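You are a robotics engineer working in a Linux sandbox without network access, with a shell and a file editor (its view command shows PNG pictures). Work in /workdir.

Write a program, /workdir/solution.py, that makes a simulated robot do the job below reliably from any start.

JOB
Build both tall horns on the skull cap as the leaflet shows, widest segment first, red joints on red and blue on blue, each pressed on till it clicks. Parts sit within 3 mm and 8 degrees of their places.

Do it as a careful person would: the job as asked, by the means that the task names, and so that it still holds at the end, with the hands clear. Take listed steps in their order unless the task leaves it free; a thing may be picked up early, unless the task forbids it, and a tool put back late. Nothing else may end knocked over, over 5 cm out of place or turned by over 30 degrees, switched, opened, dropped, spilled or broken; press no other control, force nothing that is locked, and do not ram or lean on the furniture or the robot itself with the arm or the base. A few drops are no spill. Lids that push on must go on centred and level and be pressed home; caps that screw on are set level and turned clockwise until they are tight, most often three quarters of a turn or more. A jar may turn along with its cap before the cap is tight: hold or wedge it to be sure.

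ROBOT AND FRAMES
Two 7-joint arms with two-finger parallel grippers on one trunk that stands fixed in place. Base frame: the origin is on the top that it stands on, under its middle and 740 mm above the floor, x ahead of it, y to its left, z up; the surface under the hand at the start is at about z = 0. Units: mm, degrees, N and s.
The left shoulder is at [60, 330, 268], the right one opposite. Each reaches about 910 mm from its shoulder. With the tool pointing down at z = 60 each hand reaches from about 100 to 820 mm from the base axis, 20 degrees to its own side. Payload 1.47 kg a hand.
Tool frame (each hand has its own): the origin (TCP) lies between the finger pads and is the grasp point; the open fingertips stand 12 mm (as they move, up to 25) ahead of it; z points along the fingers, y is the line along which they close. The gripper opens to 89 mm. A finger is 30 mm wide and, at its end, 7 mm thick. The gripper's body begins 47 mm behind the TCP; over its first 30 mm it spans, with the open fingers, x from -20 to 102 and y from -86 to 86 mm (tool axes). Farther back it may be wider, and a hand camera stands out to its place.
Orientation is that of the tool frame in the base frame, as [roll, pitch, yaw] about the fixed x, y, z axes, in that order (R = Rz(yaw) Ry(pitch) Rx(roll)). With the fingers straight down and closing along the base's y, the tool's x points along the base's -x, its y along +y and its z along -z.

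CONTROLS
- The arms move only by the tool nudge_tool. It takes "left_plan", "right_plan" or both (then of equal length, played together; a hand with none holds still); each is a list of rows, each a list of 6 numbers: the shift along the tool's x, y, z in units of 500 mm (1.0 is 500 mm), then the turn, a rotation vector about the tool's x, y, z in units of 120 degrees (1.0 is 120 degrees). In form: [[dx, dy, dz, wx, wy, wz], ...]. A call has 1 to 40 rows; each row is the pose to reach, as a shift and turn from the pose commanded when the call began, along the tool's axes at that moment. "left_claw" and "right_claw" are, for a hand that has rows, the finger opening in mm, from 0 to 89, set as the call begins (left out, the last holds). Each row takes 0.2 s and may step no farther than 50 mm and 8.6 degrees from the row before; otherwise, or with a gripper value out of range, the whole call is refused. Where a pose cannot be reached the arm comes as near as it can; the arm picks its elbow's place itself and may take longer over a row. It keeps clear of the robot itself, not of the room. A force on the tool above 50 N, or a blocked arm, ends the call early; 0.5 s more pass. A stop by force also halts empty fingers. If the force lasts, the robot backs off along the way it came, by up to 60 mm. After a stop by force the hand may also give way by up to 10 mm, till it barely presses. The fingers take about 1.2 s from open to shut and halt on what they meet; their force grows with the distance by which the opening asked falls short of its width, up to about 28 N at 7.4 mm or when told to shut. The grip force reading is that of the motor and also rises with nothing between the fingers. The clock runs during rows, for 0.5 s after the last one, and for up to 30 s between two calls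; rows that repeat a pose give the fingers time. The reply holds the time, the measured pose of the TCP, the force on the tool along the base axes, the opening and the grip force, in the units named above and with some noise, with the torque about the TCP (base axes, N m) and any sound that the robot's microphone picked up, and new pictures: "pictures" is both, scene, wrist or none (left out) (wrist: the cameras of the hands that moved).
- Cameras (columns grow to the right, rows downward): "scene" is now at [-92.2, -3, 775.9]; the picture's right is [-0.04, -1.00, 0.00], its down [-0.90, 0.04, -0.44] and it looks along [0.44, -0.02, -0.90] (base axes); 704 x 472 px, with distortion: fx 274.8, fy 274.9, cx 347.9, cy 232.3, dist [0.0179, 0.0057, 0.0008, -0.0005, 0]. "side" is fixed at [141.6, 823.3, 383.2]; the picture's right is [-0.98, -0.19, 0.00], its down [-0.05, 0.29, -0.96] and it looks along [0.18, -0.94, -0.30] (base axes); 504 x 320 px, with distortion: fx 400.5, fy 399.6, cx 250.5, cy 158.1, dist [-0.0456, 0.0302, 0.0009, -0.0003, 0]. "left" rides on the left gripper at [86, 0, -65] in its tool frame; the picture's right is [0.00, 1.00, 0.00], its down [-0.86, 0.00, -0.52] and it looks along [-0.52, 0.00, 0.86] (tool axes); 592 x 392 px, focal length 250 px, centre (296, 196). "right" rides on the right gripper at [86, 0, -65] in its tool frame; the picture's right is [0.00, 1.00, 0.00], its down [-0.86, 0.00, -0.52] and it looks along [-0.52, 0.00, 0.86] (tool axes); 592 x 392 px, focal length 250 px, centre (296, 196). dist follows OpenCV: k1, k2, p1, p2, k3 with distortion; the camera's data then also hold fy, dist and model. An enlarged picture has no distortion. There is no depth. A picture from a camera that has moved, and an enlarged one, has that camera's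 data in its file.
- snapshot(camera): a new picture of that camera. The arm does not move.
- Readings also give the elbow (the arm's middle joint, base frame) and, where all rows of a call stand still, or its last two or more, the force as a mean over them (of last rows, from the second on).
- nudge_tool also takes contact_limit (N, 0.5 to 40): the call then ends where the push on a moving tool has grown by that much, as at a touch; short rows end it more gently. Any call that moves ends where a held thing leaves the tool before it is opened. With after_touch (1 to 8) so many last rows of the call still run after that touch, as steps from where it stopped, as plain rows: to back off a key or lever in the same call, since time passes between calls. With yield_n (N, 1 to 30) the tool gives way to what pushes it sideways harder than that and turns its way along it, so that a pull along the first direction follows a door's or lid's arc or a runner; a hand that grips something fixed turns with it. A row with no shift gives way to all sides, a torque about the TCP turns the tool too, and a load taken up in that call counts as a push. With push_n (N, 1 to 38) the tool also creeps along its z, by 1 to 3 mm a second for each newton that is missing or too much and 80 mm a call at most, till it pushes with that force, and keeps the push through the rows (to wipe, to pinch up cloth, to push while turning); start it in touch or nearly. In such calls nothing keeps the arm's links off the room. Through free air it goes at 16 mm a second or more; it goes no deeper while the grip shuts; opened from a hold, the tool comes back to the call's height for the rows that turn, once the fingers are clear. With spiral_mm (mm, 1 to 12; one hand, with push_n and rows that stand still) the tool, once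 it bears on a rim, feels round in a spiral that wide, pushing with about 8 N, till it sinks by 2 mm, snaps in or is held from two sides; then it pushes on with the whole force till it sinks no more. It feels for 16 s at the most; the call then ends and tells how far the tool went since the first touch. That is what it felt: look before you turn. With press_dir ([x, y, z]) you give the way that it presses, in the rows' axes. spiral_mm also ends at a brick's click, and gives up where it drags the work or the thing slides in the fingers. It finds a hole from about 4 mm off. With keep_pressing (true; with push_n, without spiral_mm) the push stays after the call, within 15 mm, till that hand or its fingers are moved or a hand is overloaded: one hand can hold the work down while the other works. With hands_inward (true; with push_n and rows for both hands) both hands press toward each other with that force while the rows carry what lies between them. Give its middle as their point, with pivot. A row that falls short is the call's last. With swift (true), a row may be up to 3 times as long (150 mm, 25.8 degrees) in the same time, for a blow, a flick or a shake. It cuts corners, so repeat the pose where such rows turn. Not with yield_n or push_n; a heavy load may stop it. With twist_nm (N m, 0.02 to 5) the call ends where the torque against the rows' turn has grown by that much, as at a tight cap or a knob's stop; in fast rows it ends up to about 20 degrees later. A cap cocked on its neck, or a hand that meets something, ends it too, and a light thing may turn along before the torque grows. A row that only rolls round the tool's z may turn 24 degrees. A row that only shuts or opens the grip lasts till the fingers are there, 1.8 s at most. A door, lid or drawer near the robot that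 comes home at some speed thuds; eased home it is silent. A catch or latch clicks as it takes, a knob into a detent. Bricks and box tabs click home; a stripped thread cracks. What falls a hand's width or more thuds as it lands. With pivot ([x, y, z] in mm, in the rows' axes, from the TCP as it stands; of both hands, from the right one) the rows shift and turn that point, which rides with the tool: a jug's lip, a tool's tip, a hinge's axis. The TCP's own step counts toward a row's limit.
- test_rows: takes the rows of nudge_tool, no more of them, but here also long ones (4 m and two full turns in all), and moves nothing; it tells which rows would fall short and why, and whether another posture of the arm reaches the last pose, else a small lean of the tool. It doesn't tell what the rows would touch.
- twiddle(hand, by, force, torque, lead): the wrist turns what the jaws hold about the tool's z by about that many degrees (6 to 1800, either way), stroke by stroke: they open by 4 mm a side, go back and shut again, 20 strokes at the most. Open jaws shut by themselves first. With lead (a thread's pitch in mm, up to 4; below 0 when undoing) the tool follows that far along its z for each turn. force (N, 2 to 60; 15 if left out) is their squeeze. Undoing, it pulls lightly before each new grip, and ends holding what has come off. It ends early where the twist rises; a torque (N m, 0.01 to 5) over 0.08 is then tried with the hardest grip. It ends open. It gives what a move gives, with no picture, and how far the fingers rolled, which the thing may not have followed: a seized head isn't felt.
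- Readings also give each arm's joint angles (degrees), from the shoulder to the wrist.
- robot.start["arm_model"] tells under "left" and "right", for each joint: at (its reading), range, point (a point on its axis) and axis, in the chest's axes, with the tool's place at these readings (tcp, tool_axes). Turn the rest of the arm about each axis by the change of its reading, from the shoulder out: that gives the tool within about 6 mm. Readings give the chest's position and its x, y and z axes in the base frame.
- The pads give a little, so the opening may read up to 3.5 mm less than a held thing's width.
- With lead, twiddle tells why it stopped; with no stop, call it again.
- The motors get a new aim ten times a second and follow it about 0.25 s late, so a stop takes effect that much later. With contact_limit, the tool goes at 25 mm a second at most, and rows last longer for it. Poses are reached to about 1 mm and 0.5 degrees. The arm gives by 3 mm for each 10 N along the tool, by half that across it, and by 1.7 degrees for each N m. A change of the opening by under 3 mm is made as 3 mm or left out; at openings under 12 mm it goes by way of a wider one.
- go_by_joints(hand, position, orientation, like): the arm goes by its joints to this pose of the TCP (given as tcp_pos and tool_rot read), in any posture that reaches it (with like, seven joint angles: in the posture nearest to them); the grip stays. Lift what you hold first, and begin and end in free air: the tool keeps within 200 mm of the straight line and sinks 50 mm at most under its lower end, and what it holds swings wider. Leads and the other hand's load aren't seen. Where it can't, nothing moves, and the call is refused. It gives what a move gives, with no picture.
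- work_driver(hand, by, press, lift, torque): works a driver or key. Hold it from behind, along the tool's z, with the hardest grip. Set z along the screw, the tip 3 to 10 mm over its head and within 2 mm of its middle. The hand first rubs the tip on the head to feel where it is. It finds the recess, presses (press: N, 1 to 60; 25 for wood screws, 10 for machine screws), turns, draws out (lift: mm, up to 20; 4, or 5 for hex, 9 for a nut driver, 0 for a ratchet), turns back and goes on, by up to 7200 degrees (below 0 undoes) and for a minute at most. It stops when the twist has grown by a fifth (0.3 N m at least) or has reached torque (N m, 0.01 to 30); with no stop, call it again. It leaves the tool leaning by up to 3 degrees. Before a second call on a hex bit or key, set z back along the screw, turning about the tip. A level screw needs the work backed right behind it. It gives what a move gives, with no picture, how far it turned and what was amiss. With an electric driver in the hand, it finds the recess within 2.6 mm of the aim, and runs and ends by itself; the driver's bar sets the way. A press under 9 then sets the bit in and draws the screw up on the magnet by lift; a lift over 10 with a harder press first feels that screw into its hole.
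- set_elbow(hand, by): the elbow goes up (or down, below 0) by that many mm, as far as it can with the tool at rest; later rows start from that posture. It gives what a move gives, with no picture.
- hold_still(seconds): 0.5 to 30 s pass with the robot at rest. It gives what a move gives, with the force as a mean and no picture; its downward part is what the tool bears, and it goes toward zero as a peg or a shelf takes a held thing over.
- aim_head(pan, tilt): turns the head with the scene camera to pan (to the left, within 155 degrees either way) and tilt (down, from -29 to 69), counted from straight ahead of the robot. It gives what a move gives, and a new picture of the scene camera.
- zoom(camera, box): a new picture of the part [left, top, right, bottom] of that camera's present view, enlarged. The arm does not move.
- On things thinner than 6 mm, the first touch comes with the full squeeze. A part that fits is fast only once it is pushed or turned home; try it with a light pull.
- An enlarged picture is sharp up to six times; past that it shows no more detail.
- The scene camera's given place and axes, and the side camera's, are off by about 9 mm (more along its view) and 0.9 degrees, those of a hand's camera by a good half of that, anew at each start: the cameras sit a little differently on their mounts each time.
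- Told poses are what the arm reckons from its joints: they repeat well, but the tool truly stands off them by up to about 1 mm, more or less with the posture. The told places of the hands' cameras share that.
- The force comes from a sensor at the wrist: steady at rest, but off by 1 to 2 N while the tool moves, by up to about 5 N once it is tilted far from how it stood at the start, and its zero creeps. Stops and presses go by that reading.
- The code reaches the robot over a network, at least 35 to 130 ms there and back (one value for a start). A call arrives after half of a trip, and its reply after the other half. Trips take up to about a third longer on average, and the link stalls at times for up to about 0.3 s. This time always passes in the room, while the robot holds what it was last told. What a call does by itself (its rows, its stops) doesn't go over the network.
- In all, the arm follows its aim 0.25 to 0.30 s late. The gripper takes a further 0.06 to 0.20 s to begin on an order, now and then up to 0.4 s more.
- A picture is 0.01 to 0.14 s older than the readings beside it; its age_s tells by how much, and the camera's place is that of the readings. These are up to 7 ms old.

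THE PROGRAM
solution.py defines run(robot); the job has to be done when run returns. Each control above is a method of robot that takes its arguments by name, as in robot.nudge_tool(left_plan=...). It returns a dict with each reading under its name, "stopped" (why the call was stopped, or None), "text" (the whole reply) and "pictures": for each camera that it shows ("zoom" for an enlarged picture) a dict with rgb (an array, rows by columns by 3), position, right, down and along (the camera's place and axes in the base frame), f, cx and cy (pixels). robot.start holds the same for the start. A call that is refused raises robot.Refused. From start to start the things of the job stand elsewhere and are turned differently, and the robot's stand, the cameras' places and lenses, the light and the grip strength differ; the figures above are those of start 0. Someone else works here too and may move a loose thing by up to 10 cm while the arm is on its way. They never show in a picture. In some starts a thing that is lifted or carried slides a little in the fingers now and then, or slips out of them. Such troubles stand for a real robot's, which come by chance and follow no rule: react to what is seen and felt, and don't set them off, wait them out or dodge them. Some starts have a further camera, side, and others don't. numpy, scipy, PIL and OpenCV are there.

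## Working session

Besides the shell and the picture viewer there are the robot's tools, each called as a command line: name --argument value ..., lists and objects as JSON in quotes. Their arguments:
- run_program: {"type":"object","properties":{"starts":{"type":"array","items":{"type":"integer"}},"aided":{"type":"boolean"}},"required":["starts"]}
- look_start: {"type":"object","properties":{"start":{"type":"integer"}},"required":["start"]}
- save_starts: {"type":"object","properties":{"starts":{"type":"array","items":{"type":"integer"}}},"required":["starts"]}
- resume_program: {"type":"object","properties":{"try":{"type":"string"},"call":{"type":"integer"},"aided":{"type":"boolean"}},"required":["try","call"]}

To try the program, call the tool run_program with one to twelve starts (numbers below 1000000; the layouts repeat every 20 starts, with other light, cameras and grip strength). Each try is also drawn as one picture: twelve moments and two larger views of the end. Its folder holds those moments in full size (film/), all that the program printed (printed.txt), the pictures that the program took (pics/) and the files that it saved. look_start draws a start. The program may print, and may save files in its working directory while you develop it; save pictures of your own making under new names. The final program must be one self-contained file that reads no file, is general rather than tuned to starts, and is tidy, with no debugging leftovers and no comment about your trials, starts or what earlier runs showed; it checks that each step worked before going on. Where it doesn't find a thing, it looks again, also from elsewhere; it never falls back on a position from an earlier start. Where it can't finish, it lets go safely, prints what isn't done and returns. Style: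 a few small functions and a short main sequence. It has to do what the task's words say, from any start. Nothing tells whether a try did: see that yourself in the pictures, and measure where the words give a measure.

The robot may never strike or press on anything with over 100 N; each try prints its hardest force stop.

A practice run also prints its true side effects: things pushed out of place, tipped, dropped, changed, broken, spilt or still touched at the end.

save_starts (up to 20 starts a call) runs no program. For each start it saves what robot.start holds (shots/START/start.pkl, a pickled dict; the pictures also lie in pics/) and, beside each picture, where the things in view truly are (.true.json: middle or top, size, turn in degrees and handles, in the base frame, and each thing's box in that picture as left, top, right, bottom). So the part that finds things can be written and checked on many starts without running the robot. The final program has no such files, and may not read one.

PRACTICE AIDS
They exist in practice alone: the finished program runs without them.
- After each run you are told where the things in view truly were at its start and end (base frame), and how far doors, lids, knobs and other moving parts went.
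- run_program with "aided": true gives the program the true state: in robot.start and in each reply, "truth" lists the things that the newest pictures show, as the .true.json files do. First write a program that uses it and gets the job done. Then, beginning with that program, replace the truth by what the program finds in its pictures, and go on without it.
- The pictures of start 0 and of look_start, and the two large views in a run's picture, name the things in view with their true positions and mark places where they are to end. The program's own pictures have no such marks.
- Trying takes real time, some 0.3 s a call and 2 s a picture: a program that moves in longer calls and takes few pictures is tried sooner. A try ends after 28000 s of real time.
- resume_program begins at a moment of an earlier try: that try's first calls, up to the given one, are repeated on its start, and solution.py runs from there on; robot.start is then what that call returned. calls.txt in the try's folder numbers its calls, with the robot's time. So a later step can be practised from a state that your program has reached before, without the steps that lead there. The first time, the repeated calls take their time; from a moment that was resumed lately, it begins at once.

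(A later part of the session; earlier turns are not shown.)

```bash
cd /workdir && cat src/e_task*; cat dev/log.py
```

```text
# ---------------------------------------------------------------- the job

# What comes nearest to the floor when the tool is slanted: the fingertips, the camera and the gripper's back.
TOOL_CORNERS = np.array([(15, 0, FINGERTIPS), (-15, 0, FINGERTIPS), (106, 0, -51), (-66, 0, -110)])


def opening_for(shape):
    return 2 * shape.radii[0] + 16


def upright_grips(shape, highest):
    """Poses of a standing part in the tool frame, by the tool's slant: the pads lie along its lean, low on its flanks."""
    grips = {}
    for (slant, toward), side in product([(0, 0), *product((16, 28), range(0, 360, 45))], (1, -1)):
        z = (upright((0, 0, 0), toward) @ frame(turn=(0, 180 + slant, 0)))[:3, 2]
        y = side * unit(np.cross(shape.spine[60], z))
        tool = np.eye(4)
        tool[:3, :3] = np.c_[np.cross(y, z), y, z]
        height = 3.5 + np.abs(tool[2, :2]) @ [15, opening_for(shape) / 2 + 4]
        tool[:3, 3] = shape.at(height + 3) - 3 * UP
        if height < highest:
            grips[slant, toward, side] = inv(backed(tool, FINGERTIPS))
    return grips


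def side_grips(shape, tilts, toward):
    """Grips on a toppled part's flanks that keep the hand off the floor both as it lies and as it is to be set down."""
    grips, rests = {}, [shape.tipped(tilt, toward) for tilt in tilts]
    for tilt, turn in product(range(int(min(tilts)) - 30, int(max(tilts)) + 31, 3), (0, 180)):
        part = shape.tipped(tilt, toward)
        tool = pointing_down(carry(part, shape.at(min(shape.top[2] / 2, 20))), toward + turn)
        for depth, aside in product((9, 6, 4.5, 3), (0, 5, -5, 10, -10)):
            grip = inv(tool @ frame((aside, 0, depth - FINGERTIPS))) @ part
            if all(carry(rest @ inv(grip), TOOL_CORNERS)[:, 2].min() > 1.5 for rest in rests):
                grips.setdefault((tilt, turn), grip)
    return grips


def stands(site, part):
    return tilt_of(part)[0] < 2 and part[2, 3] < site.board + 5


def moves(site, shape, part):
    """Grips on a part and poses to take it to, the best first: its seat, else a free spot where it is easier to take."""
    tilt, toward = tilt_of(part)
    if stands(site, part):
        yield upright_grips(shape, 4 if shape.pointed else 17), [site.seat(shape.colour, shape.level)]
    if tilt < 30:
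        yield upright_grips(shape, 17), site.free_spots(shape.tipped(0, 0))
        return
    overhang = shape.radii[0] - shape.middle @ upright((0, 0, 0), toward)[:3, 0]
    rocking = np.degrees(np.arctan2(overhang, shape.middle[2]))     # let go at less than this tilt, it falls onto its foot
    for goal in (100, tilt) if tilt > 135 else (np.clip(tilt - 80, 0, 0.55 * rocking), 0.75 * rocking, tilt):
        yield side_grips(shape, (tilt, goal), toward), site.free_spots(shape.tipped(goal, toward))


def way_to_take(tool):
    return [backed(tool, HOVER), tool]


def way_to_put(tool):
    return [backed(raised(tool, 30), HOVER - 30), tool]


def strokes(site, shape, part, turn):
    """Ways to push a part with the side of the shut fingers, turned by so much from the direction of open ground."""
    middle = carry(part, shape.middle)
    x, y, _ = carry(site.centre, np.array([30, np.copysign(200, carry(inv(site.centre), middle)[1]), 0])) - middle
    way = upright((*middle[:2], site.board), np.degrees(np.arctan2(y, x)) + turn)
    behind = carry(inv(way) @ part, shape.skin)[..., 0].min() - 14
    return {(turn, yaw, pitch): [way_to_take(way @ backed(pointing_down((behind + gone, 0, 2 + abs(pitch) / 4), yaw, pitch), FINGERTIPS))
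                                 for gone in (0, 60)]
            for yaw, pitch in product((90, -90), (0, 20, -20, 35, -35, 45, -45))}


def rake(site, shape, part):
    """Pushes a part out of a tight place."""
    del site.room.things["part"]
    for turn in (0, 45, -45, 90, -90):
        options = strokes(site, shape, part, turn)
        with suppress(NoRoom):
            hand, option = site.assign(options, 0)
            note("rake", hand.side, option)
            (over, start), (_, end) = options[option]
            hand.open_to(0)
            hand.travel([over, start], 0)
            if hand.go(backed(start, 55), rest=2) and not hand.touch(start, 4):
                hand.touch(end, 5)
            hand.go(backed(hand.pose, HOVER), step=20)
            return


def choose_move(site, shape, part):
    """The hand, the grip and the goal of the best move that there is room for."""
    for _ in range(3):
        for grips, goals in moves(site, shape, part):
            options = {(way, n): [way_to_take(part @ inv(grip)), way_to_put(goal @ inv(grip))]
                       for (way, grip), (n, goal) in product(grips.items(), enumerate(goals))}
            with suppress(NoRoom):
                hand, (way, n) = site.assign(options, opening_for(shape))
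                note("way", hand.side, way, place(goals[n]), tilt_of(goals[n]))
                return hand, grips[way], goals[n]
        site.room.make_do()
    rake(site, shape, part)
    raise NoRoom("no hand had room to take it")


def approach(hand, shape, part, grip):
    """Brings the open fingers down round a part, measuring it on the way; returns its pose."""
    hand.open_to(opening_for(shape))
    hand.travel(way_to_take(part @ inv(grip)), opening_for(shape))
    pictures, above = [], FINGERTIPS - carry(grip, shape.skin)[..., 2].min() + 12
    for stage in ("high", "close", "between the fingers"):
        if stage != "high" and not hand.go(backed(part @ inv(grip), above), rest=2):
            raise Trouble("the fingers do not get to it")
        if stage == "between the fingers" and hand.touch(part @ inv(grip), 6) and apart(hand.pose, part @ inv(grip)) > 3:
            raise Trouble("the fingers meet something")
        pictures.append(hand.look(carry(part, shape.top / 2), 40))
        before, (part, match) = part, fit(shape, part, pictures, STANDING)
        last = fit(shape, part, pictures[-1:], STANDING, (0.5,))[1]
        note("pick", hand.side, stage, place(part), yaw_of(part), tilt_of(part), match, last, truth=(shape, part))
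        if last < (GOOD_MATCH if stage == "high" else POOR_MATCH) or apart(part, before) > 5:
            raise Trouble("it is not where it was seen")
    return part


def pick(site, shape):
    """Finds a part and lifts it; returns the hand that holds it and where it is to go."""
    part = site.locate(shape)
    site.note_part(shape, part)
    hand, planned, goal = choose_move(site, shape, part)
    part = approach(hand, shape, part, planned)
    grip = inv(hand.pose) @ part
    grip[1, 3] -= carry(grip @ inv(planned), FINGERTIPS * UP)[1]        # the jaws centre it
    hand.open_to(0)
    if not 2 * shape.radii[:70].min() - 4 < hand.read("width") < 2 * shape.radii.max() + 2:
        hand.open_to(opening_for(shape))
        raise Trouble("the fingers did not shut on it")
    hand.grip, site.vacated = grip, part
    del site.room.things["part"]
    hand.shift(HOVER * UP, step=20)
    check_grip(hand, shape)
    return hand, goal


def check_grip(hand, shape):
    """Measures the held part's pose in the fingers anew."""
    pictures = [hand.look(carry(hand.grip, shape.top / 2), 40, tool=np.eye(4))]
    firm = fit(shape, hand.grip, pictures, (1, 1, 0.2, 0.3, 0.3, 1))
    slid = fit(shape, hand.grip, pictures, (5,) * 6, (7, 5, 3, 2, 1.2, 0.7, 0.5))
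    for found in (firm, slid):
        note("  in hand", place(inv(hand.grip) @ found[0]), turn_of(inv(hand.grip) @ found[0]), found[1], truth=(shape, hand.pose @ found[0]))
    grip, match = slid if slid[1] > 1.2 * firm[1] else firm
    if match < POOR_MATCH:
        raise Trouble("it does not sit well in the fingers")
    hand.grip = grip


def tool_for(hand, spot, height=0):
    """The tool's pose that has the held part at a height over a spot."""
    return raised(spot @ inv(hand.grip), height)


def carry_over(hand, shape, spot):
    hand.travel(way_to_put(tool_for(hand, spot)), opening_for(shape))


def let_go(hand, shape):
    hand.grip = None
    hand.open_to(opening_for(shape))
    hand.go(backed(hand.pose, HOVER), step=20, rest=3)


def set_down(site, hand, shape, like):
    """Sets the held part down on a free spot, tilted like the given pose; where it finds no way to one, right below."""
    spots = site.free_spots(shape.tipped(*tilt_of(like)))
    options = {n: [way_to_put(tool_for(hand, spot))] for n, spot in enumerate(spots)}
    for _ in range(4):
        with suppress(NoRoom):
            spot = spots[site.assign(options, opening_for(shape), [hand])[1]]
            carry_over(hand, shape, spot)
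            if hand.go(tool_for(hand, spot, 12), step=20, rest=2):
                break
    for _ in range(16):
        if hand.touch(raised(hand.pose, -25), 3):
            break
    site.note_part(shape, hand.pose @ hand.grip)
    note("set down", place(hand.pose @ hand.grip), tilt_of(hand.pose @ hand.grip), hand.read("wrist_force"), truth=(shape, hand.pose @ hand.grip))
    let_go(hand, shape)
    site.taken_up.discard((shape.colour, shape.level))


def set_on(site, hand, shape):
    """Slides the held part over its peg, presses it as hard as the grip allows and lets go; returns where it sits."""
    site.taken_up.add((shape.colour, shape.level))
    carry_over(hand, shape, site.seat(shape.colour, shape.level))
    check_grip(hand, shape)
    seat = site.measure_joint(shape.colour, hand.look(place(site.seat(shape.colour, shape.level)), 36))
    most, depth = (19, 5.3) if shape.pointed else (43, 2)       # pressed harder, a tip slides askew in the fingers
    for last in (False, False, True):
        hand.go(tool_for(hand, seat, 20), step=20, rest=2)
        check_grip(hand, shape)
        hand.go(tool_for(hand, seat, 13), rest=3)
        hand.snapped, rest_force, lowest = False, hand.read("wrist_force"), tool_for(hand, seat, -3)
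        hand.touch(lowest, 4)
        note("touch", place(inv(seat) @ hand.pose @ hand.grip), hand.read("wrist_force") - rest_force)
        hand.press(lowest, 10, rest_force)
        note("eased", place(inv(seat) @ hand.pose @ hand.grip), hand.snapped)
        if last or shape.pointed or hand.pose[2, 3] < tool_for(hand, seat, 5.7)[2, 3]:
            hand.press(lowest, most, rest_force, stroke=9, yielding=not shape.pointed)
            note("pressed", place(inv(seat) @ hand.pose @ hand.grip), hand.snapped)
            if hand.snapped or hand.pose[2, 3] < tool_for(hand, seat, depth)[2, 3]:
                let_go(hand, shape)
                return seat
    raise Trouble("it does not go over its peg")


def press_home(hand, shape, seat):
    """Presses with the shut fingertips: a tip on its point, a segment as nearly over its socket as its own peg allows."""
    lean = shape.top * [1, 1, 0]
    if shape.pointed:
        spot = shape.top
    elif norm(lean) < shape.peg - 2:
        spot = (RISE + shape.peg_height) * UP
    else:
        spot = shape.top - unit(lean) * (shape.peg + 16.5)
    x, y, _ = seat[:3, :3] @ lean
    tool = max((backed(pointing_down(carry(seat, spot), np.degrees(np.arctan2(way * y, way * x)), 11 * way * shape.pointed), 23)
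                for way in (1, -1)), key=lambda tool: tool[:3, 0] @ hand.pose[:3, 0])
    hand.go(raised(tool, 22), claw=0, rest=5)
    rest_force = hand.read("wrist_force")
    hand.touch(raised(tool, -4), 3)
    hand.press(raised(tool, -5), 45, rest_force, yielding=not shape.pointed)
    note("pressed home", place(inv(tool) @ hand.pose), hand.snapped)
    hand.shift(50 * UP, step=20)
    hand.open_to(89)


def click_on(site, hand, shape):
    """Puts the held part on its horn and presses it till it clicks; returns where it sits."""
    seat = set_on(site, hand, shape)
    for _ in range(2):
        if not hand.snapped:
            press_home(hand, shape, seat)
    if not hand.snapped:
        raise Trouble("it does not click")
    return seat


def sits(shape, seat, picture):
    found, match = fit(shape, seat, [picture], STANDING)
    note("sits", place(inv(seat) @ found), turn_of(inv(seat) @ found), match, truth=(shape, seat))
    return match > POOR_MATCH and apart(found, seat) < 3


def clear_hands(site, shape):
    """Lifts the hands off the work, and stands a part that is still held back on the board."""
    for hand in site.hands:
        if hand.grip is not None:
            hand.shift(40 * UP, step=20)
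            set_down(site, hand, shape, site.vacated)
        else:
            hand.open_to(max(opening_for(shape), hand.read("width")))
            if hand.room.clearance(hand.balls(), hand.other.balls()) < 10:
                hand.go(backed(hand.pose, HOVER), step=20)


def bring(site, shape):
    """Gets a part onto its horn, beginning anew where a step goes wrong; returns the hand and the seat."""
    site.tried, failed = Counter(), False
    for _ in range(10):
        try:
            if failed:
                clear_hands(site, shape)
                site.follow_cap()
            hand, goal = pick(site, shape)
            if apart(goal, site.seat(shape.colour, shape.level)) < 1:
                return hand, click_on(site, hand, shape)
            set_down(site, hand, shape, goal)
            failed = False
        except Trouble as trouble:
            print(f"{name_of(shape)}: {trouble}; beginning anew")
            note("TROUBLE", trouble)
            failed = True
    raise Trouble("it could not be brought to its place")


def add(site, shape):
    """Builds one part on."""
    note("PART", shape.level, shape.colour)
    hand, seat = bring(site, shape)
    site.built[shape.colour] += 1
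    site.note_horns()
    if not sits(shape, seat, hand.look(carry(seat, shape.top / 2), 42)) or hand.popped or hand.other.popped:
        site.inspect()


def name_of(shape):
    return f"{NAMES[shape.colour]} " + ("tip" if shape.pointed else f"segment {shape.level + 1}")


def find_cap(site):
    for _ in range(3):
        with suppress(Trouble):
            return site.find_cap()
    site.find_cap()


def run(robot):
    site = Site(robot)
    shape = site.missing()[0]
    try:
        find_cap(site)
        note("cap", place(site.cap), yaw_of(site.cap))
        for _ in range(3):
            for shape in site.missing():
                add(site, shape)
    except (Trouble, robot.Refused) as trouble:
        print(f"Stopped at the {name_of(shape)}: {trouble}.")
        with suppress(Trouble, robot.Refused):
            clear_hands(site, shape)
    else:
        print("Every part that was built on has clicked and sits in its place.")
    with suppress(Trouble, robot.Refused):
        site.park()
    print("Not done:", ", ".join(map(name_of, site.missing())) or "nothing")


import pickle, time, json, traceback
np.set_printoptions(suppress=True,precision=1,linewidth=250,sign=' ')
ROBOT=None
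def fmt(a):
    if isinstance(a,(float,np.floating)): return '%.2f'%a
    return str(a)
def note(*a,truth=None):
    t=''
    if truth and ROBOT.aided:
        shape,pose=truth
        T=[u for u in ROBOT.robot.snapshot(camera=ROBOT.side).get('truth',[]) if 'jointed' in u['name']] if 0 else [u for u in ROBOT.truth if 'jointed' in u['name']]
        c=carry(pose,shape.top/2+4*UP*(not shape.pointed))
        if T:
            u=min(T,key=lambda u:norm(u['centre']-c))
            t=f"| true {u['centre']} yaw err {(yaw_of(pose)-u['yaw']-180*(shape.colour<0)+180)%360-180:.1f} tilt {u.get('tilt')} z {u['foot_top_z']}"
    line=' '.join(fmt(x) for x in a)+' '+t
    print(f'[{ROBOT.n}]',line,file=ROBOT.g,flush=True); print('   #',line,file=ROBOT.f,flush=True)
class Logged:
    def __init__(s, robot):
        s.robot=robot; s.start=robot.start; s.Refused=robot.Refused; s.n=0; s.f=open('log.txt','w'); s.g=open('notes.txt','w'); s.last=robot.start; s.truth=robot.start.get('truth'); s.aided=bool(s.truth); s.pics=[]
    def __getattr__(s,name):
        def call(**a):
            s.n+=1; side=s.side=a.get('hand') or ('left' if 'left_plan' in a or a.get('camera')=='left' else 'right')
            args={k:(np.round(np.array(v[-1])*[500,500,500,120,120,120],1).tolist()+[len(v)] if k.endswith('plan') else np.round(v,1).tolist() if isinstance(v,list) else v) for k,v in a.items()}
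            try: r=getattr(s.robot,name)(**a)
            except s.Refused as e:
                s.n-=1; print('REFUSED',name,args,e,file=s.f,flush=True); raise
            if r.get('truth'): s.truth=r['truth']
            if name=='zoom':
                s.lastpic=r['pictures']['zoom']; s.lastpic['n']=s.n; print(s.n,name,args,file=s.f,flush=True); return r
            if name=='snapshot': return r
            s.last=r
            extra=[l for l in r['text'].split('\n') if not l.startswith(('left_','right_','clock','chest','head','left joints','right joints'))]
            if any('thud' in l or 'left the' in l or 'blocked' in l for l in extra): print(f'[{s.n}] EVENT',extra,file=s.g,flush=True)
            if any('snap' in l for l in extra): print(f'[{s.n}] SNAP between',s.force,r[side+'_wrist_force'],file=s.g,flush=True)
            s.force=r[side+'_wrist_force']
            print(s.n,name,args,'->',r['clock'],r[side+'_tcp_pos'],r[side+'_tool_rot'],'F',r[side+'_wrist_force'],'M',r[side+'_moment'],'w',r[side+'_width'],'q',np.round(r[side+'_joint angles']).astype(int).tolist(),extra,file=s.f,flush=True)
            return r
        return call
_init=Picture.__init__
def _keep(self,data,camera):
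    _init(self,data,camera)
    if ROBOT and 'n' in data: ROBOT.pics.append(dict(n=data['n'],f=data['f'],cx=data['cx'],cy=data['cy'],camera=camera.copy(),truth=ROBOT.truth,rgb=cv2.imencode('.jpg',data['rgb'][...,::-1],[1,96,cv2.IMWRITE_JPEG_SAMPLING_FACTOR,cv2.IMWRITE_JPEG_SAMPLING_FACTOR_444])[1]))
Picture.__init__=_keep
_run=run
def run(robot):
    global ROBOT
    ROBOT=Logged(robot)
    try: _run(ROBOT)
    finally:
        pickle.dump(ROBOT.pics,open('data.pkl','wb')); print('calls',ROBOT.n,'clock',ROBOT.last['clock'])
```

run_program --starts '[305,306,307,308,309,310]'

```text
start 305: the program ran to its end; ended at 1206 s after 855 calls; force stops 0; side effects: none; picture: runs/070_start305/film.png
truly, at the start (base frame, mm): red-jointed horn segment middle [365.0, 230.0, 27.0], turned -81.0 degrees; red-jointed horn segment middle [274.0, 281.0, 27.0], turned -62.0 degrees; red-jointed horn segment middle [194.0, 164.0, 27.0], turned -71.0 degrees; red-jointed horn segment middle [363.0, 320.0, 26.0], turned -109.0 degrees; red-jointed horn segment middle [195.0, 254.0, 26.0], turned -104.0 degrees; red-jointed horn segment middle [361.0, 144.0, 26.0], turned -64.0 degrees; red-jointed horn tip middle [283.0, 183.0, 36.0], turned -125.0 degrees; blue-jointed horn segment middle [275.0, -300.0, 27.0], turned -67.0 degrees; blue-jointed horn segment middle [361.0, -161.0, 27.0], turned -69.0 degrees; blue-jointed horn segment middle [361.0, -339.0, 27.0], turned -92.0 degrees; blue-jointed horn segment middle [278.0, -210.0, 26.0], turned -104.0 degrees; blue-jointed horn segment middle [366.0, -255.0, 26.0], turned -105.0 degrees; blue-jointed horn segment middle [194.0, -274.0, 26.0], turned -107.0 degrees; blue-jointed horn tip middle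 [200.0, -181.0, 36.0], turned -94.0 degrees; skull cap middle [260.0, -10.0, 37.0], turned -90.0 degrees; tall horn leaflet middle [559.0, 46.0, 133.0], turned -90.0 degrees
truly, at the end (base frame, mm): red-jointed horn segment middle [260.0, 36.0, 73.0], turned -90.0 degrees; red-jointed horn segment middle [261.0, 39.0, 100.0], turned -88.0 degrees; red-jointed horn segment middle [263.0, 47.0, 127.0], turned -90.0 degrees; red-jointed horn segment middle [268.0, 57.0, 153.0], turned -91.0 degrees; red-jointed horn segment middle [273.0, 70.0, 180.0], turned -90.0 degrees; red-jointed horn segment middle [281.0, 81.0, 207.0], turned -89.0 degrees; red-jointed horn tip middle [291.0, 88.0, 244.0], turned -90.0 degrees; blue-jointed horn segment middle [260.0, -56.0, 73.0], turned -91.0 degrees; blue-jointed horn segment middle [261.0, -60.0, 100.0], turned -90.0 degrees; blue-jointed horn segment middle [264.0, -67.0, 127.0], turned -91.0 degrees; blue-jointed horn segment middle [268.0, -78.0, 153.0], turned -88.0 degrees; blue-jointed horn segment middle [274.0, -90.0, 180.0], turned -90.0 degrees; blue-jointed horn segment middle [281.0, -101.0, 207.0], turned -91.0 degrees; blue-jointed horn tip middle [292.0, -108.0, 244.0], turned -90.0 degrees; bath lid middle [296.0, 500.0, 42.0], turned -90.0 degrees
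blue segment 6: no hand had room to take it; beginning anew
Every part that was built on has clicked and sits in its place.
Not done: nothing
calls 855 clock 1205.8

start 306: the program ran to its end; ended at 1135 s after 803 calls; force stops 0; side effects: none; picture: runs/070_start306/film.png
truly, at the start (base frame, mm): red-jointed horn segment middle [365.0, 230.0, 27.0], turned -81.0 degrees; red-jointed horn segment middle [274.0, 281.0, 27.0], turned -62.0 degrees; red-jointed horn segment middle [194.0, 164.0, 27.0], turned -71.0 degrees; red-jointed horn segment middle [363.0, 319.0, 26.0], turned -109.0 degrees; red-jointed horn segment middle [195.0, 254.0, 26.0], turned -104.0 degrees; red-jointed horn segment middle [361.0, 144.0, 26.0], turned -64.0 degrees; red-jointed horn tip middle [283.0, 183.0, 36.0], turned -125.0 degrees; blue-jointed horn segment middle [275.0, -300.0, 27.0], turned -68.0 degrees; blue-jointed horn segment middle [361.0, -161.0, 27.0], turned -69.0 degrees; blue-jointed horn segment middle [361.0, -339.0, 27.0], turned -92.0 degrees; blue-jointed horn segment middle [278.0, -210.0, 26.0], turned -104.0 degrees; blue-jointed horn segment middle [366.0, -255.0, 26.0], turned -106.0 degrees; blue-jointed horn segment middle [193.0, -274.0, 26.0], turned -107.0 degrees; blue-jointed horn tip middle [200.0, -181.0, 36.0], turned -94.0 degrees; skull cap middle [260.0, -10.0, 37.0], turned -90.0 degrees; tall horn board middle [280.0, -10.0, 5.0], turned -90.0 degrees
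truly, at the end (base frame, mm): red-jointed horn segment middle [261.0, 36.0, 73.0], turned -89.0 degrees; red-jointed horn segment middle [262.0, 39.0, 100.0], turned -91.0 degrees; red-jointed horn segment middle [265.0, 47.0, 127.0], turned -91.0 degrees; red-jointed horn segment middle [269.0, 57.0, 153.0], turned -91.0 degrees; red-jointed horn segment middle [275.0, 70.0, 180.0], turned -91.0 degrees; red-jointed horn segment middle [282.0, 80.0, 207.0], turned -89.0 degrees; red-jointed horn tip middle [292.0, 88.0, 244.0], turned -87.0 degrees; blue-jointed horn segment middle [261.0, -56.0, 73.0], turned -91.0 degrees; blue-jointed horn segment middle [262.0, -60.0, 100.0], turned -92.0 degrees; blue-jointed horn segment middle [264.0, -67.0, 127.0], turned -90.0 degrees; blue-jointed horn segment middle [268.0, -78.0, 153.0], turned -91.0 degrees; blue-jointed horn segment middle [274.0, -90.0, 180.0], turned -90.0 degrees; blue-jointed horn segment middle [281.0, -101.0, 207.0], turned -89.0 degrees; blue-jointed horn tip middle [293.0, -108.0, 244.0], turned -89.0 degrees; bath lid middle [296.0, 500.0, 42.0], turned -90.0 degrees
Every part that was built on has clicked and sits in its place.
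Not done: nothing
calls 803 clock 1134.8

start 307: the program ran to its end; ended at 1312 s after 902 calls; force stops 0; side effects: none; picture: runs/070_start307/film.png
truly, at the start (base frame, mm): red-jointed horn segment middle [415.0, 130.0, 27.0], turned -81.0 degrees; red-jointed horn segment middle [324.0, 181.0, 27.0], turned -62.0 degrees; red-jointed horn segment middle [244.0, 64.0, 27.0], turned -71.0 degrees; red-jointed horn segment middle [413.0, 220.0, 26.0], turned -109.0 degrees; red-jointed horn segment middle [245.0, 154.0, 26.0], turned -104.0 degrees; red-jointed horn segment middle [411.0, 44.0, 26.0], turned -64.0 degrees; red-jointed horn tip middle [333.0, 83.0, 36.0], turned -125.0 degrees; blue-jointed horn segment middle [325.0, -400.0, 27.0], turned -67.0 degrees; blue-jointed horn segment middle [411.0, -261.0, 27.0], turned -69.0 degrees; blue-jointed horn segment middle [411.0, -439.0, 27.0], turned -92.0 degrees; blue-jointed horn segment middle [328.0, -310.0, 26.0], turned -104.0 degrees; blue-jointed horn segment middle [416.0, -355.0, 26.0], turned -105.0 degrees; blue-jointed horn segment middle [244.0, -374.0, 26.0], turned -107.0 degrees; blue-jointed horn tip middle [250.0, -281.0, 36.0], turned -94.0 degrees; skull cap middle [310.0, -110.0, 37.0], turned -90.0 degrees; tall horn leaflet middle [606.0, -103.0, 133.0], turned -93.0 degrees
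truly, at the end (base frame, mm): red-jointed horn segment middle [311.0, -64.0, 73.0], turned -90.0 degrees; red-jointed horn segment middle [312.0, -61.0, 100.0], turned -88.0 degrees; red-jointed horn segment middle [315.0, -53.0, 127.0], turned -91.0 degrees; red-jointed horn segment middle [319.0, -42.0, 153.0], turned -90.0 degrees; red-jointed horn segment middle [325.0, -30.0, 180.0], turned -91.0 degrees; red-jointed horn segment middle [332.0, -19.0, 207.0], turned -90.0 degrees; red-jointed horn tip middle [343.0, -12.0, 244.0], turned -90.0 degrees; blue-jointed horn segment middle [311.0, -156.0, 73.0], turned -90.0 degrees; blue-jointed horn segment middle [312.0, -160.0, 100.0], turned -90.0 degrees; blue-jointed horn segment middle [315.0, -167.0, 127.0], turned -90.0 degrees; blue-jointed horn segment middle [319.0, -178.0, 153.0], turned -90.0 degrees; blue-jointed horn segment middle [325.0, -190.0, 180.0], turned -90.0 degrees; blue-jointed horn segment middle [332.0, -201.0, 207.0], turned -90.0 degrees; blue-jointed horn tip middle [343.0, -208.0, 244.0], turned -89.0 degrees; bath lid middle [346.0, 400.0, 42.0], turned -90.0 degrees; white pellet cup middle [235.0, 410.0, 39.0], turned -90.0 degrees
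red segment 1: it is not where it was seen; beginning anew
Every part that was built on has clicked and sits in its place.
Not done: nothing
calls 902 clock 1311.8

start 308: the program ran to its end; ended at 1156 s after 834 calls; force stops 0; side effects: none; picture: runs/070_start308/film.png
truly, at the start (base frame, mm): red-jointed horn segment middle [415.0, 180.0, 27.0], turned -81.0 degrees; red-jointed horn segment middle [324.0, 231.0, 27.0], turned -62.0 degrees; red-jointed horn segment middle [244.0, 114.0, 27.0], turned -71.0 degrees; red-jointed horn segment middle [413.0, 269.0, 26.0], turned -109.0 degrees; red-jointed horn segment middle [245.0, 204.0, 26.0], turned -104.0 degrees; red-jointed horn segment middle [411.0, 94.0, 26.0], turned -64.0 degrees; red-jointed horn tip middle [333.0, 133.0, 36.0], turned -125.0 degrees; blue-jointed horn segment middle [325.0, -350.0, 27.0], turned -68.0 degrees; blue-jointed horn segment middle [411.0, -211.0, 27.0], turned -69.0 degrees; blue-jointed horn segment middle [411.0, -389.0, 27.0], turned -92.0 degrees; blue-jointed horn segment middle [328.0, -260.0, 26.0], turned -104.0 degrees; blue-jointed horn segment middle [416.0, -305.0, 26.0], turned -106.0 degrees; blue-jointed horn segment middle [243.0, -324.0, 26.0], turned -107.0 degrees; blue-jointed horn tip middle [250.0, -231.0, 36.0], turned -94.0 degrees; skull cap middle [310.0, -60.0, 37.0], turned -90.0 degrees; tall horn leaflet middle [592.0, 14.0, 133.0], turned -91.0 degrees
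truly, at the end (base frame, mm): red-jointed horn segment middle [311.0, -14.0, 73.0], turned -90.0 degrees; red-jointed horn segment middle [312.0, -10.0, 100.0], turned -90.0 degrees; red-jointed horn segment middle [314.0, -3.0, 127.0], turned -90.0 degrees; red-jointed horn segment middle [319.0, 8.0, 153.0], turned -90.0 degrees; red-jointed horn segment middle [324.0, 20.0, 180.0], turned -91.0 degrees; red-jointed horn segment middle [332.0, 31.0, 207.0], turned -90.0 degrees; red-jointed horn tip middle [342.0, 38.0, 244.0], turned -91.0 degrees; blue-jointed horn segment middle [311.0, -106.0, 73.0], turned -90.0 degrees; blue-jointed horn segment middle [312.0, -109.0, 100.0], turned -92.0 degrees; blue-jointed horn segment middle [314.0, -117.0, 127.0], turned -90.0 degrees; blue-jointed horn segment middle [318.0, -127.0, 153.0], turned -91.0 degrees; blue-jointed horn segment middle [324.0, -140.0, 180.0], turned -90.0 degrees; blue-jointed horn segment middle [331.0, -151.0, 207.0], turned -90.0 degrees; blue-jointed horn tip middle [341.0, -158.0, 244.0], turned -91.0 degrees; bath lid middle [346.0, 450.0, 42.0], turned -90.0 degrees; white pellet cup middle [235.0, 460.0, 39.0], turned -90.0 degrees
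Every part that was built on has clicked and sits in its place.
Not done: nothing
calls 834 clock 1155.8

start 309: the program ran to its end; ended at 1159 s after 845 calls; force stops 0; side effects: none; picture: runs/070_start309/film.png
truly, at the start (base frame, mm): red-jointed horn segment middle [365.0, 230.0, 27.0], turned -81.0 degrees; red-jointed horn segment middle [274.0, 281.0, 27.0], turned -62.0 degrees; red-jointed horn segment middle [194.0, 164.0, 27.0], turned -71.0 degrees; red-jointed horn segment middle [363.0, 320.0, 26.0], turned -109.0 degrees; red-jointed horn segment middle [195.0, 254.0, 26.0], turned -104.0 degrees; red-jointed horn segment middle [361.0, 144.0, 26.0], turned -64.0 degrees; red-jointed horn tip middle [283.0, 183.0, 36.0], turned -125.0 degrees; blue-jointed horn segment middle [275.0, -300.0, 27.0], turned -67.0 degrees; blue-jointed horn segment middle [361.0, -161.0, 27.0], turned -69.0 degrees; blue-jointed horn segment middle [361.0, -339.0, 27.0], turned -92.0 degrees; blue-jointed horn segment middle [278.0, -210.0, 26.0], turned -104.0 degrees; blue-jointed horn segment middle [366.0, -255.0, 26.0], turned -105.0 degrees; blue-jointed horn segment middle [194.0, -274.0, 26.0], turned -107.0 degrees; blue-jointed horn tip middle [200.0, -181.0, 36.0], turned -94.0 degrees; tall horn leaflet middle [543.0, 51.0, 133.0], turned -86.0 degrees; skull cap middle [260.0, -10.0, 37.0], turned -90.0 degrees
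truly, at the end (base frame, mm): red-jointed horn segment middle [261.0, 36.0, 73.0], turned -90.0 degrees; red-jointed horn segment middle [262.0, 40.0, 100.0], turned -88.0 degrees; red-jointed horn segment middle [264.0, 47.0, 127.0], turned -89.0 degrees; red-jointed horn segment middle [268.0, 58.0, 153.0], turned -89.0 degrees; red-jointed horn segment middle [274.0, 70.0, 180.0], turned -89.0 degrees; red-jointed horn segment middle [281.0, 81.0, 207.0], turned -90.0 degrees; red-jointed horn tip middle [292.0, 88.0, 244.0], turned -90.0 degrees; blue-jointed horn segment middle [261.0, -56.0, 73.0], turned -93.0 degrees; blue-jointed horn segment middle [262.0, -60.0, 100.0], turned -93.0 degrees; blue-jointed horn segment middle [264.0, -67.0, 127.0], turned -90.0 degrees; blue-jointed horn segment middle [269.0, -78.0, 153.0], turned -90.0 degrees; blue-jointed horn segment middle [274.0, -90.0, 180.0], turned -89.0 degrees; blue-jointed horn segment middle [281.0, -101.0, 207.0], turned -90.0 degrees; blue-jointed horn tip middle [292.0, -108.0, 244.0], turned -89.0 degrees; bath lid middle [296.0, 500.0, 42.0], turned -90.0 degrees
red segment 3: it is not where it was seen; beginning anew
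Every part that was built on has clicked and sits in its place.
Not done: nothing
calls 845 clock 1158.8

start 310: the program ran to its end; ended at 1113 s after 803 calls; force stops 0; side effects: none; picture: runs/070_start310/film.png
truly, at the start (base frame, mm): red-jointed horn segment middle [365.0, 230.0, 27.0], turned -81.0 degrees; red-jointed horn segment middle [274.0, 281.0, 27.0], turned -62.0 degrees; red-jointed horn segment middle [194.0, 164.0, 27.0], turned -71.0 degrees; red-jointed horn segment middle [363.0, 320.0, 26.0], turned -109.0 degrees; red-jointed horn segment middle [195.0, 254.0, 26.0], turned -104.0 degrees; red-jointed horn segment middle [361.0, 144.0, 26.0], turned -64.0 degrees; red-jointed horn tip middle [283.0, 183.0, 36.0], turned -125.0 degrees; blue-jointed horn segment middle [275.0, -300.0, 27.0], turned -67.0 degrees; blue-jointed horn segment middle [361.0, -161.0, 27.0], turned -69.0 degrees; blue-jointed horn segment middle [361.0, -339.0, 27.0], turned -92.0 degrees; blue-jointed horn segment middle [278.0, -210.0, 26.0], turned -104.0 degrees; blue-jointed horn segment middle [366.0, -255.0, 26.0], turned -105.0 degrees; blue-jointed horn segment middle [194.0, -274.0, 26.0], turned -107.0 degrees; blue-jointed horn tip middle [200.0, -181.0, 36.0], turned -94.0 degrees; tall horn leaflet middle [536.0, -78.0, 133.0], turned -89.0 degrees; skull cap middle [260.0, -10.0, 37.0], turned -90.0 degrees
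truly, at the end (base frame, mm): red-jointed horn segment middle [260.0, 36.0, 73.0], turned -90.0 degrees; red-jointed horn segment middle [261.0, 39.0, 100.0], turned -89.0 degrees; red-jointed horn segment middle [264.0, 46.0, 127.0], turned -90.0 degrees; red-jointed horn segment middle [268.0, 57.0, 153.0], turned -90.0 degrees; red-jointed horn segment middle [274.0, 70.0, 180.0], turned -91.0 degrees; red-jointed horn segment middle [281.0, 80.0, 207.0], turned -90.0 degrees; red-jointed horn tip middle [292.0, 87.0, 244.0], turned -91.0 degrees; blue-jointed horn segment middle [260.0, -57.0, 73.0], turned -90.0 degrees; blue-jointed horn segment middle [261.0, -60.0, 100.0], turned -92.0 degrees; blue-jointed horn segment middle [264.0, -67.0, 127.0], turned -90.0 degrees; blue-jointed horn segment middle [268.0, -78.0, 153.0], turned -90.0 degrees; blue-jointed horn segment middle [274.0, -91.0, 180.0], turned -90.0 degrees; blue-jointed horn segment middle [281.0, -101.0, 207.0], turned -89.0 degrees; blue-jointed horn tip middle [292.0, -108.0, 244.0], turned -88.0 degrees; bath lid middle [296.0, 500.0, 42.0], turned -90.0 degrees
Every part that was built on has clicked and sits in its place.
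Not done: nothing
calls 803 clock 1113.4
```

```bash
cd /workdir && ls runs | tail -8 && for s in 305 306 307 308 309 310; do echo == $s; grep -E "TROUBLE|EVENT|follow|top |rake|on peg|pressed home" runs/070_start$s/notes.txt | cut -c1-200; done
```

```text
068_start201
069_start201
070_start305
070_start306
070_start307
070_start308
070_start309
070_start310
== 305
[638] rake right (45, 90, -20) 
[648] TROUBLE no hand had room to take it 
[659] top [ 0.7 -0.5 -0.5] [ 0.   0.   1.3] 0.36 
[670] top [-0.3 -0.6 -0.3] [-0.1 -0.   0.1] 0.40 
[670] follow [ 1.1 -0.2  0. ] -0.11 
[778] pressed home [ 1.7  1.  -0.2] True 
[850] pressed home [ 2.1 -1.4 -0.4] True 
== 306
[798] pressed home [ 1.1 -0.  -0.3] True 
== 307
[134] TROUBLE it is not where it was seen 
[147] top [-0.2 -0.2  0.1] [ 0.   0.   0.2] 0.44 
[150] top [ 0.3  0.1  0.2] [ -0.1   0.1 -10.8] 0.48 
[150] follow [ 0.1 -0.2  0. ] -0.05 
[896] pressed home [ 0.1  0.8 -0.1] True 
== 308
[299] pressed home [-0.1 -0.1 -1.1] True 
[745] pressed home [-0.3  0.7 -0.2] True 
[822] pressed home [-2.4  1.8 -0.1] True 
== 309
[299] pressed home [-0.6 -0.4 -2.2] True 
[323] TROUBLE it is not where it was seen 
[337] top [-0.2 -1.   0.1] [-0.1 -0.1  6.6] 0.42 
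[346] top [ 1.1  1.1  0.1] [-0.1  0.1  3. ] 0.47 
[346] follow [ 0.6 -0.3  0. ] 0.48 
[780] pressed home [-0.3  0.3 -1. ] True 
== 310
[726] pressed home [-0.7  0.1 -0.3] True 
[798] pressed home [ 0.8 -0.4 -0.4] True 
```

View /workdir/runs/070_start305/film.png

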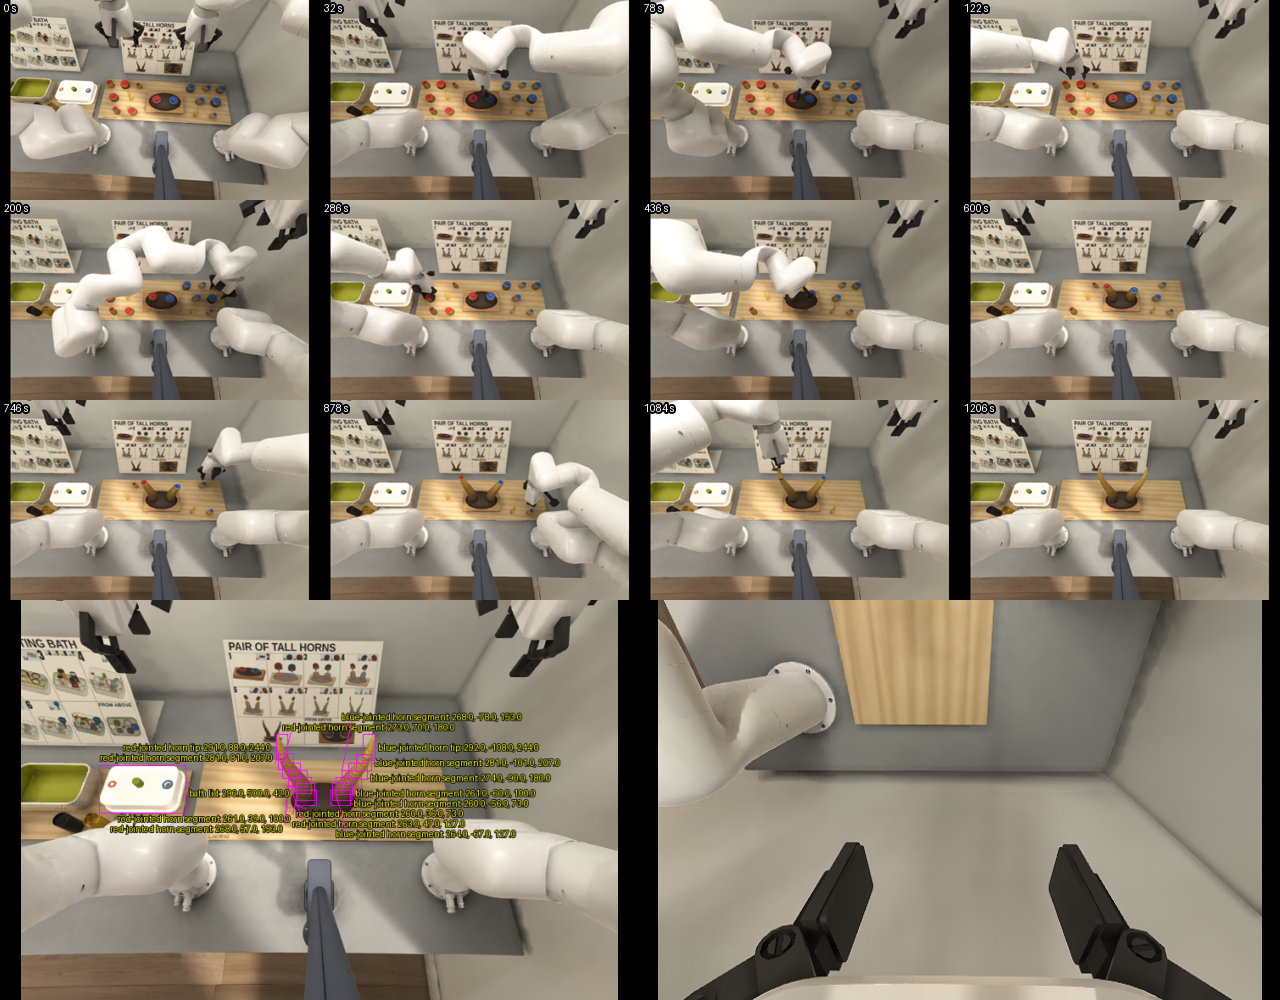

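```bash
cd /workdir && grep -n -A32 "PART 5 1" runs/070_start305/notes.txt | cut -c1-170; echo; grep -A14 "PART 0 -1" runs/070_start307/notes.txt | cut -c1-170; echo; grep -A14 "PART 2 -1" runs/070_start309/notes.txt | cut -c1-170
```

```text
208:[623] PART 5 1 
209-[638] locate [ 197.5 -281.2   36.2] [ 190.8 -276.6   34.8] 51.82 [172.2 -51.6] 0.35 [ 20.6] 
210-[638] rake right (45, 90, -20) 
211-[648] TROUBLE no hand had room to take it 
212-[654] sighted 0.50 
213-[659] top [ 0.7 -0.5 -0.5] [ 0.   0.   1.3] 0.36 
214-[670] top [-0.3 -0.6 -0.3] [-0.1 -0.   0.1] 0.40 
215-[670] follow [ 1.1 -0.2  0. ] -0.11 
216-[683] locate [ 203.4 -221.6   36.2] [ 193.4 -215.1    8.7] -73.58 [   0.1 -143.5] 0.51 [ 22.4] 
217-[683] way right (16, 90, 1) [278.8 -97.7 190.2] [   0. -180.] 
218-[687] pick right high [ 193.2 -215.3    8.6] -72.94 [   0.2 -134.5] 0.46 0.47 
219-[689] pick right close [ 193.1 -215.4    8.2] -73.16 [   0.2 -122.1] 0.48 0.49 
220-[692] pick right between the fingers [ 193.2 -215.5    8.1] -73.14 [   0.3 -110.4] 0.45 0.47 
221-[695]   in hand [ 0.6  0.5 -0.1] [-0.   0.1  0.1] 0.50 
222-[695]   in hand [ 0.9  0.5 -0.6] [-0.   1.  -0.7] 0.54 
223-[700]   in hand [-0. -0.  0.] [-0.   0.1  0.1] 0.55 
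224-[700]   in hand [ 0.1 -0.2 -0.3] [-0.3  0.8 -0.2] 0.57 
225-[701] joint [-0.4  0.3 -0. ] [ 0.  0.  0.] 0.50 
226-[703]   in hand [-0.1  0.  -0. ] [ 0.   0.  -0.1] 0.51 
227-[703]   in hand [-0.4  0.2 -0.1] [-0.2  0.9 -1.8] 0.55 
228-[705] touch [ 0.1  0.5  4.6] [-0.5 -0.6  0.4] 
229-[711] eased [ 0.8  0.6 -0.4] False 
230-[715] SNAP between [-3.5, -2.8, 24.8] [-2.9, -3.4, 27.0]
231-[716] pressed [ 1.7  0.5 -1.8] True 
232-[719] sits [ 0.2 -0.3 -0.1] [ 0.   0.   2.3] 0.43 
233-[719] PART 6 -1 
234-[728] locate [ 280.8  182.1   36.2] [ 279.2  184.9    9.2] 55.12 [  0.  -38.7] 0.62 [ 38.9] 
235-[728] way left (0, 0, 1) [ 287.3   86.6  217.2] [   0. -180.] 
236-[733] pick left high [ 279.2  184.8    9.3] 54.84 [  0.  -72.9] 0.57 0.58 
237-[735] pick left close [ 279.1  184.9    9.5] 54.84 [   0.  -100.9] 0.54 0.57 
238-[738] pick left between the fingers [ 279.1  184.9    9.4] 54.93 [   0.  -112.3] 0.50 0.48 
239-[741]   in hand [ 0.3 -0.  -0. ] [-0.  0.  0.] 0.46 
240-[741]   in hand [ 1.2 -1.2 -1.5] [-1.2 -1.1  0.5] 0.56 

[117] PART 0 -1 
[123] locate [ 416.   134.2   36.5] [ 414.1  130.7    8.9] 80.09 [  0.  -61.3] 0.50 [ 30.8] 
[123] way left (0, 0, -1) [310.1 -63.7  55.5] [   0. -180.] 
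[132] pick left high [ 414.6  130.2    8.9] 95.62 [  0.  -85.5] 0.55 0.58 
[134] pick left close [ 414.6  130.2    8.9] 97.25 [   0.  -132.8] 0.33 0.07 
[134] TROUBLE it is not where it was seen 
[142] sighted 1.55 
[147] top [-0.2 -0.2  0.1] [ 0.   0.   0.2] 0.44 
[150] top [ 0.3  0.1  0.2] [ -0.1   0.1 -10.8] 0.48 
[150] follow [ 0.1 -0.2  0. ] -0.05 
[164] locate [ 324.   187.1   36.5] [ 321.9  187.1    9.5] 46.08 [   0.  -156.4] 0.25 [ 59.1] 
[177] locate [ 324.   187.1   36.5] [ 327.1  184.5    9.4] 117.57 [  0.1  60.3] 0.27 [ 54.3] 
[182] locate [ 378.9  110.7   36.5] [ 378.2  107.3    9.1] 95.74 [   0.   176.7] 0.57 [ 25.2] 
[182] way left (16, 270, -1) [310.3 -63.9  55.5] [   0. -180.] 
[192] pick left high [ 378.3  107.3    9.1] 89.80 [   0.1  104.3] 0.52 0.53 

[302] PART 2 -1 
[315] locate [ 195.4  170.3   35.7] [ 195.4  160.     8. ] 109.04 [   0.2 -154.8] 0.57 [ 24.5  23.9] 
[315] way left (16, 135, 1) [ 263.    43.5  108.7] [   0. -180.] 
[321] pick left high [ 195.7  160.8    8.1] 110.18 [   0.1 -153.7] 0.56 0.56 
[323] pick left close [ 195.7  160.8    8.1] 110.28 [   0.1 -153.4] 0.31 0.07 
[323] TROUBLE it is not where it was seen 
[329] sighted 1.03 
[337] top [-0.2 -1.   0.1] [-0.1 -0.1  6.6] 0.42 
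[346] top [ 1.1  1.1  0.1] [-0.1  0.1  3. ] 0.47 
[346] follow [ 0.6 -0.3  0. ] 0.48 
[358] locate [ 241.4  144.1   35.7] [ 240.6  134.     8.4] 104.49 [   0.1 -159.8] 0.56 [ 24.3  25.2] 
[358] way left (0, 0, -1) [ 263.1   43.2  108.7] [   0. -180.] 
[363] pick left high [ 240.1  134.     8.4] 104.29 [   0.1 -146.8] 0.59 0.59 
[365] pick left close [ 240.1  134.     8.3] 104.19 [   0.1 -153.6] 0.56 0.55 
[368] pick left between the fingers [ 240.1  134.     8.3] 104.08 [   0.2 -159.3] 0.54 0.58 
```

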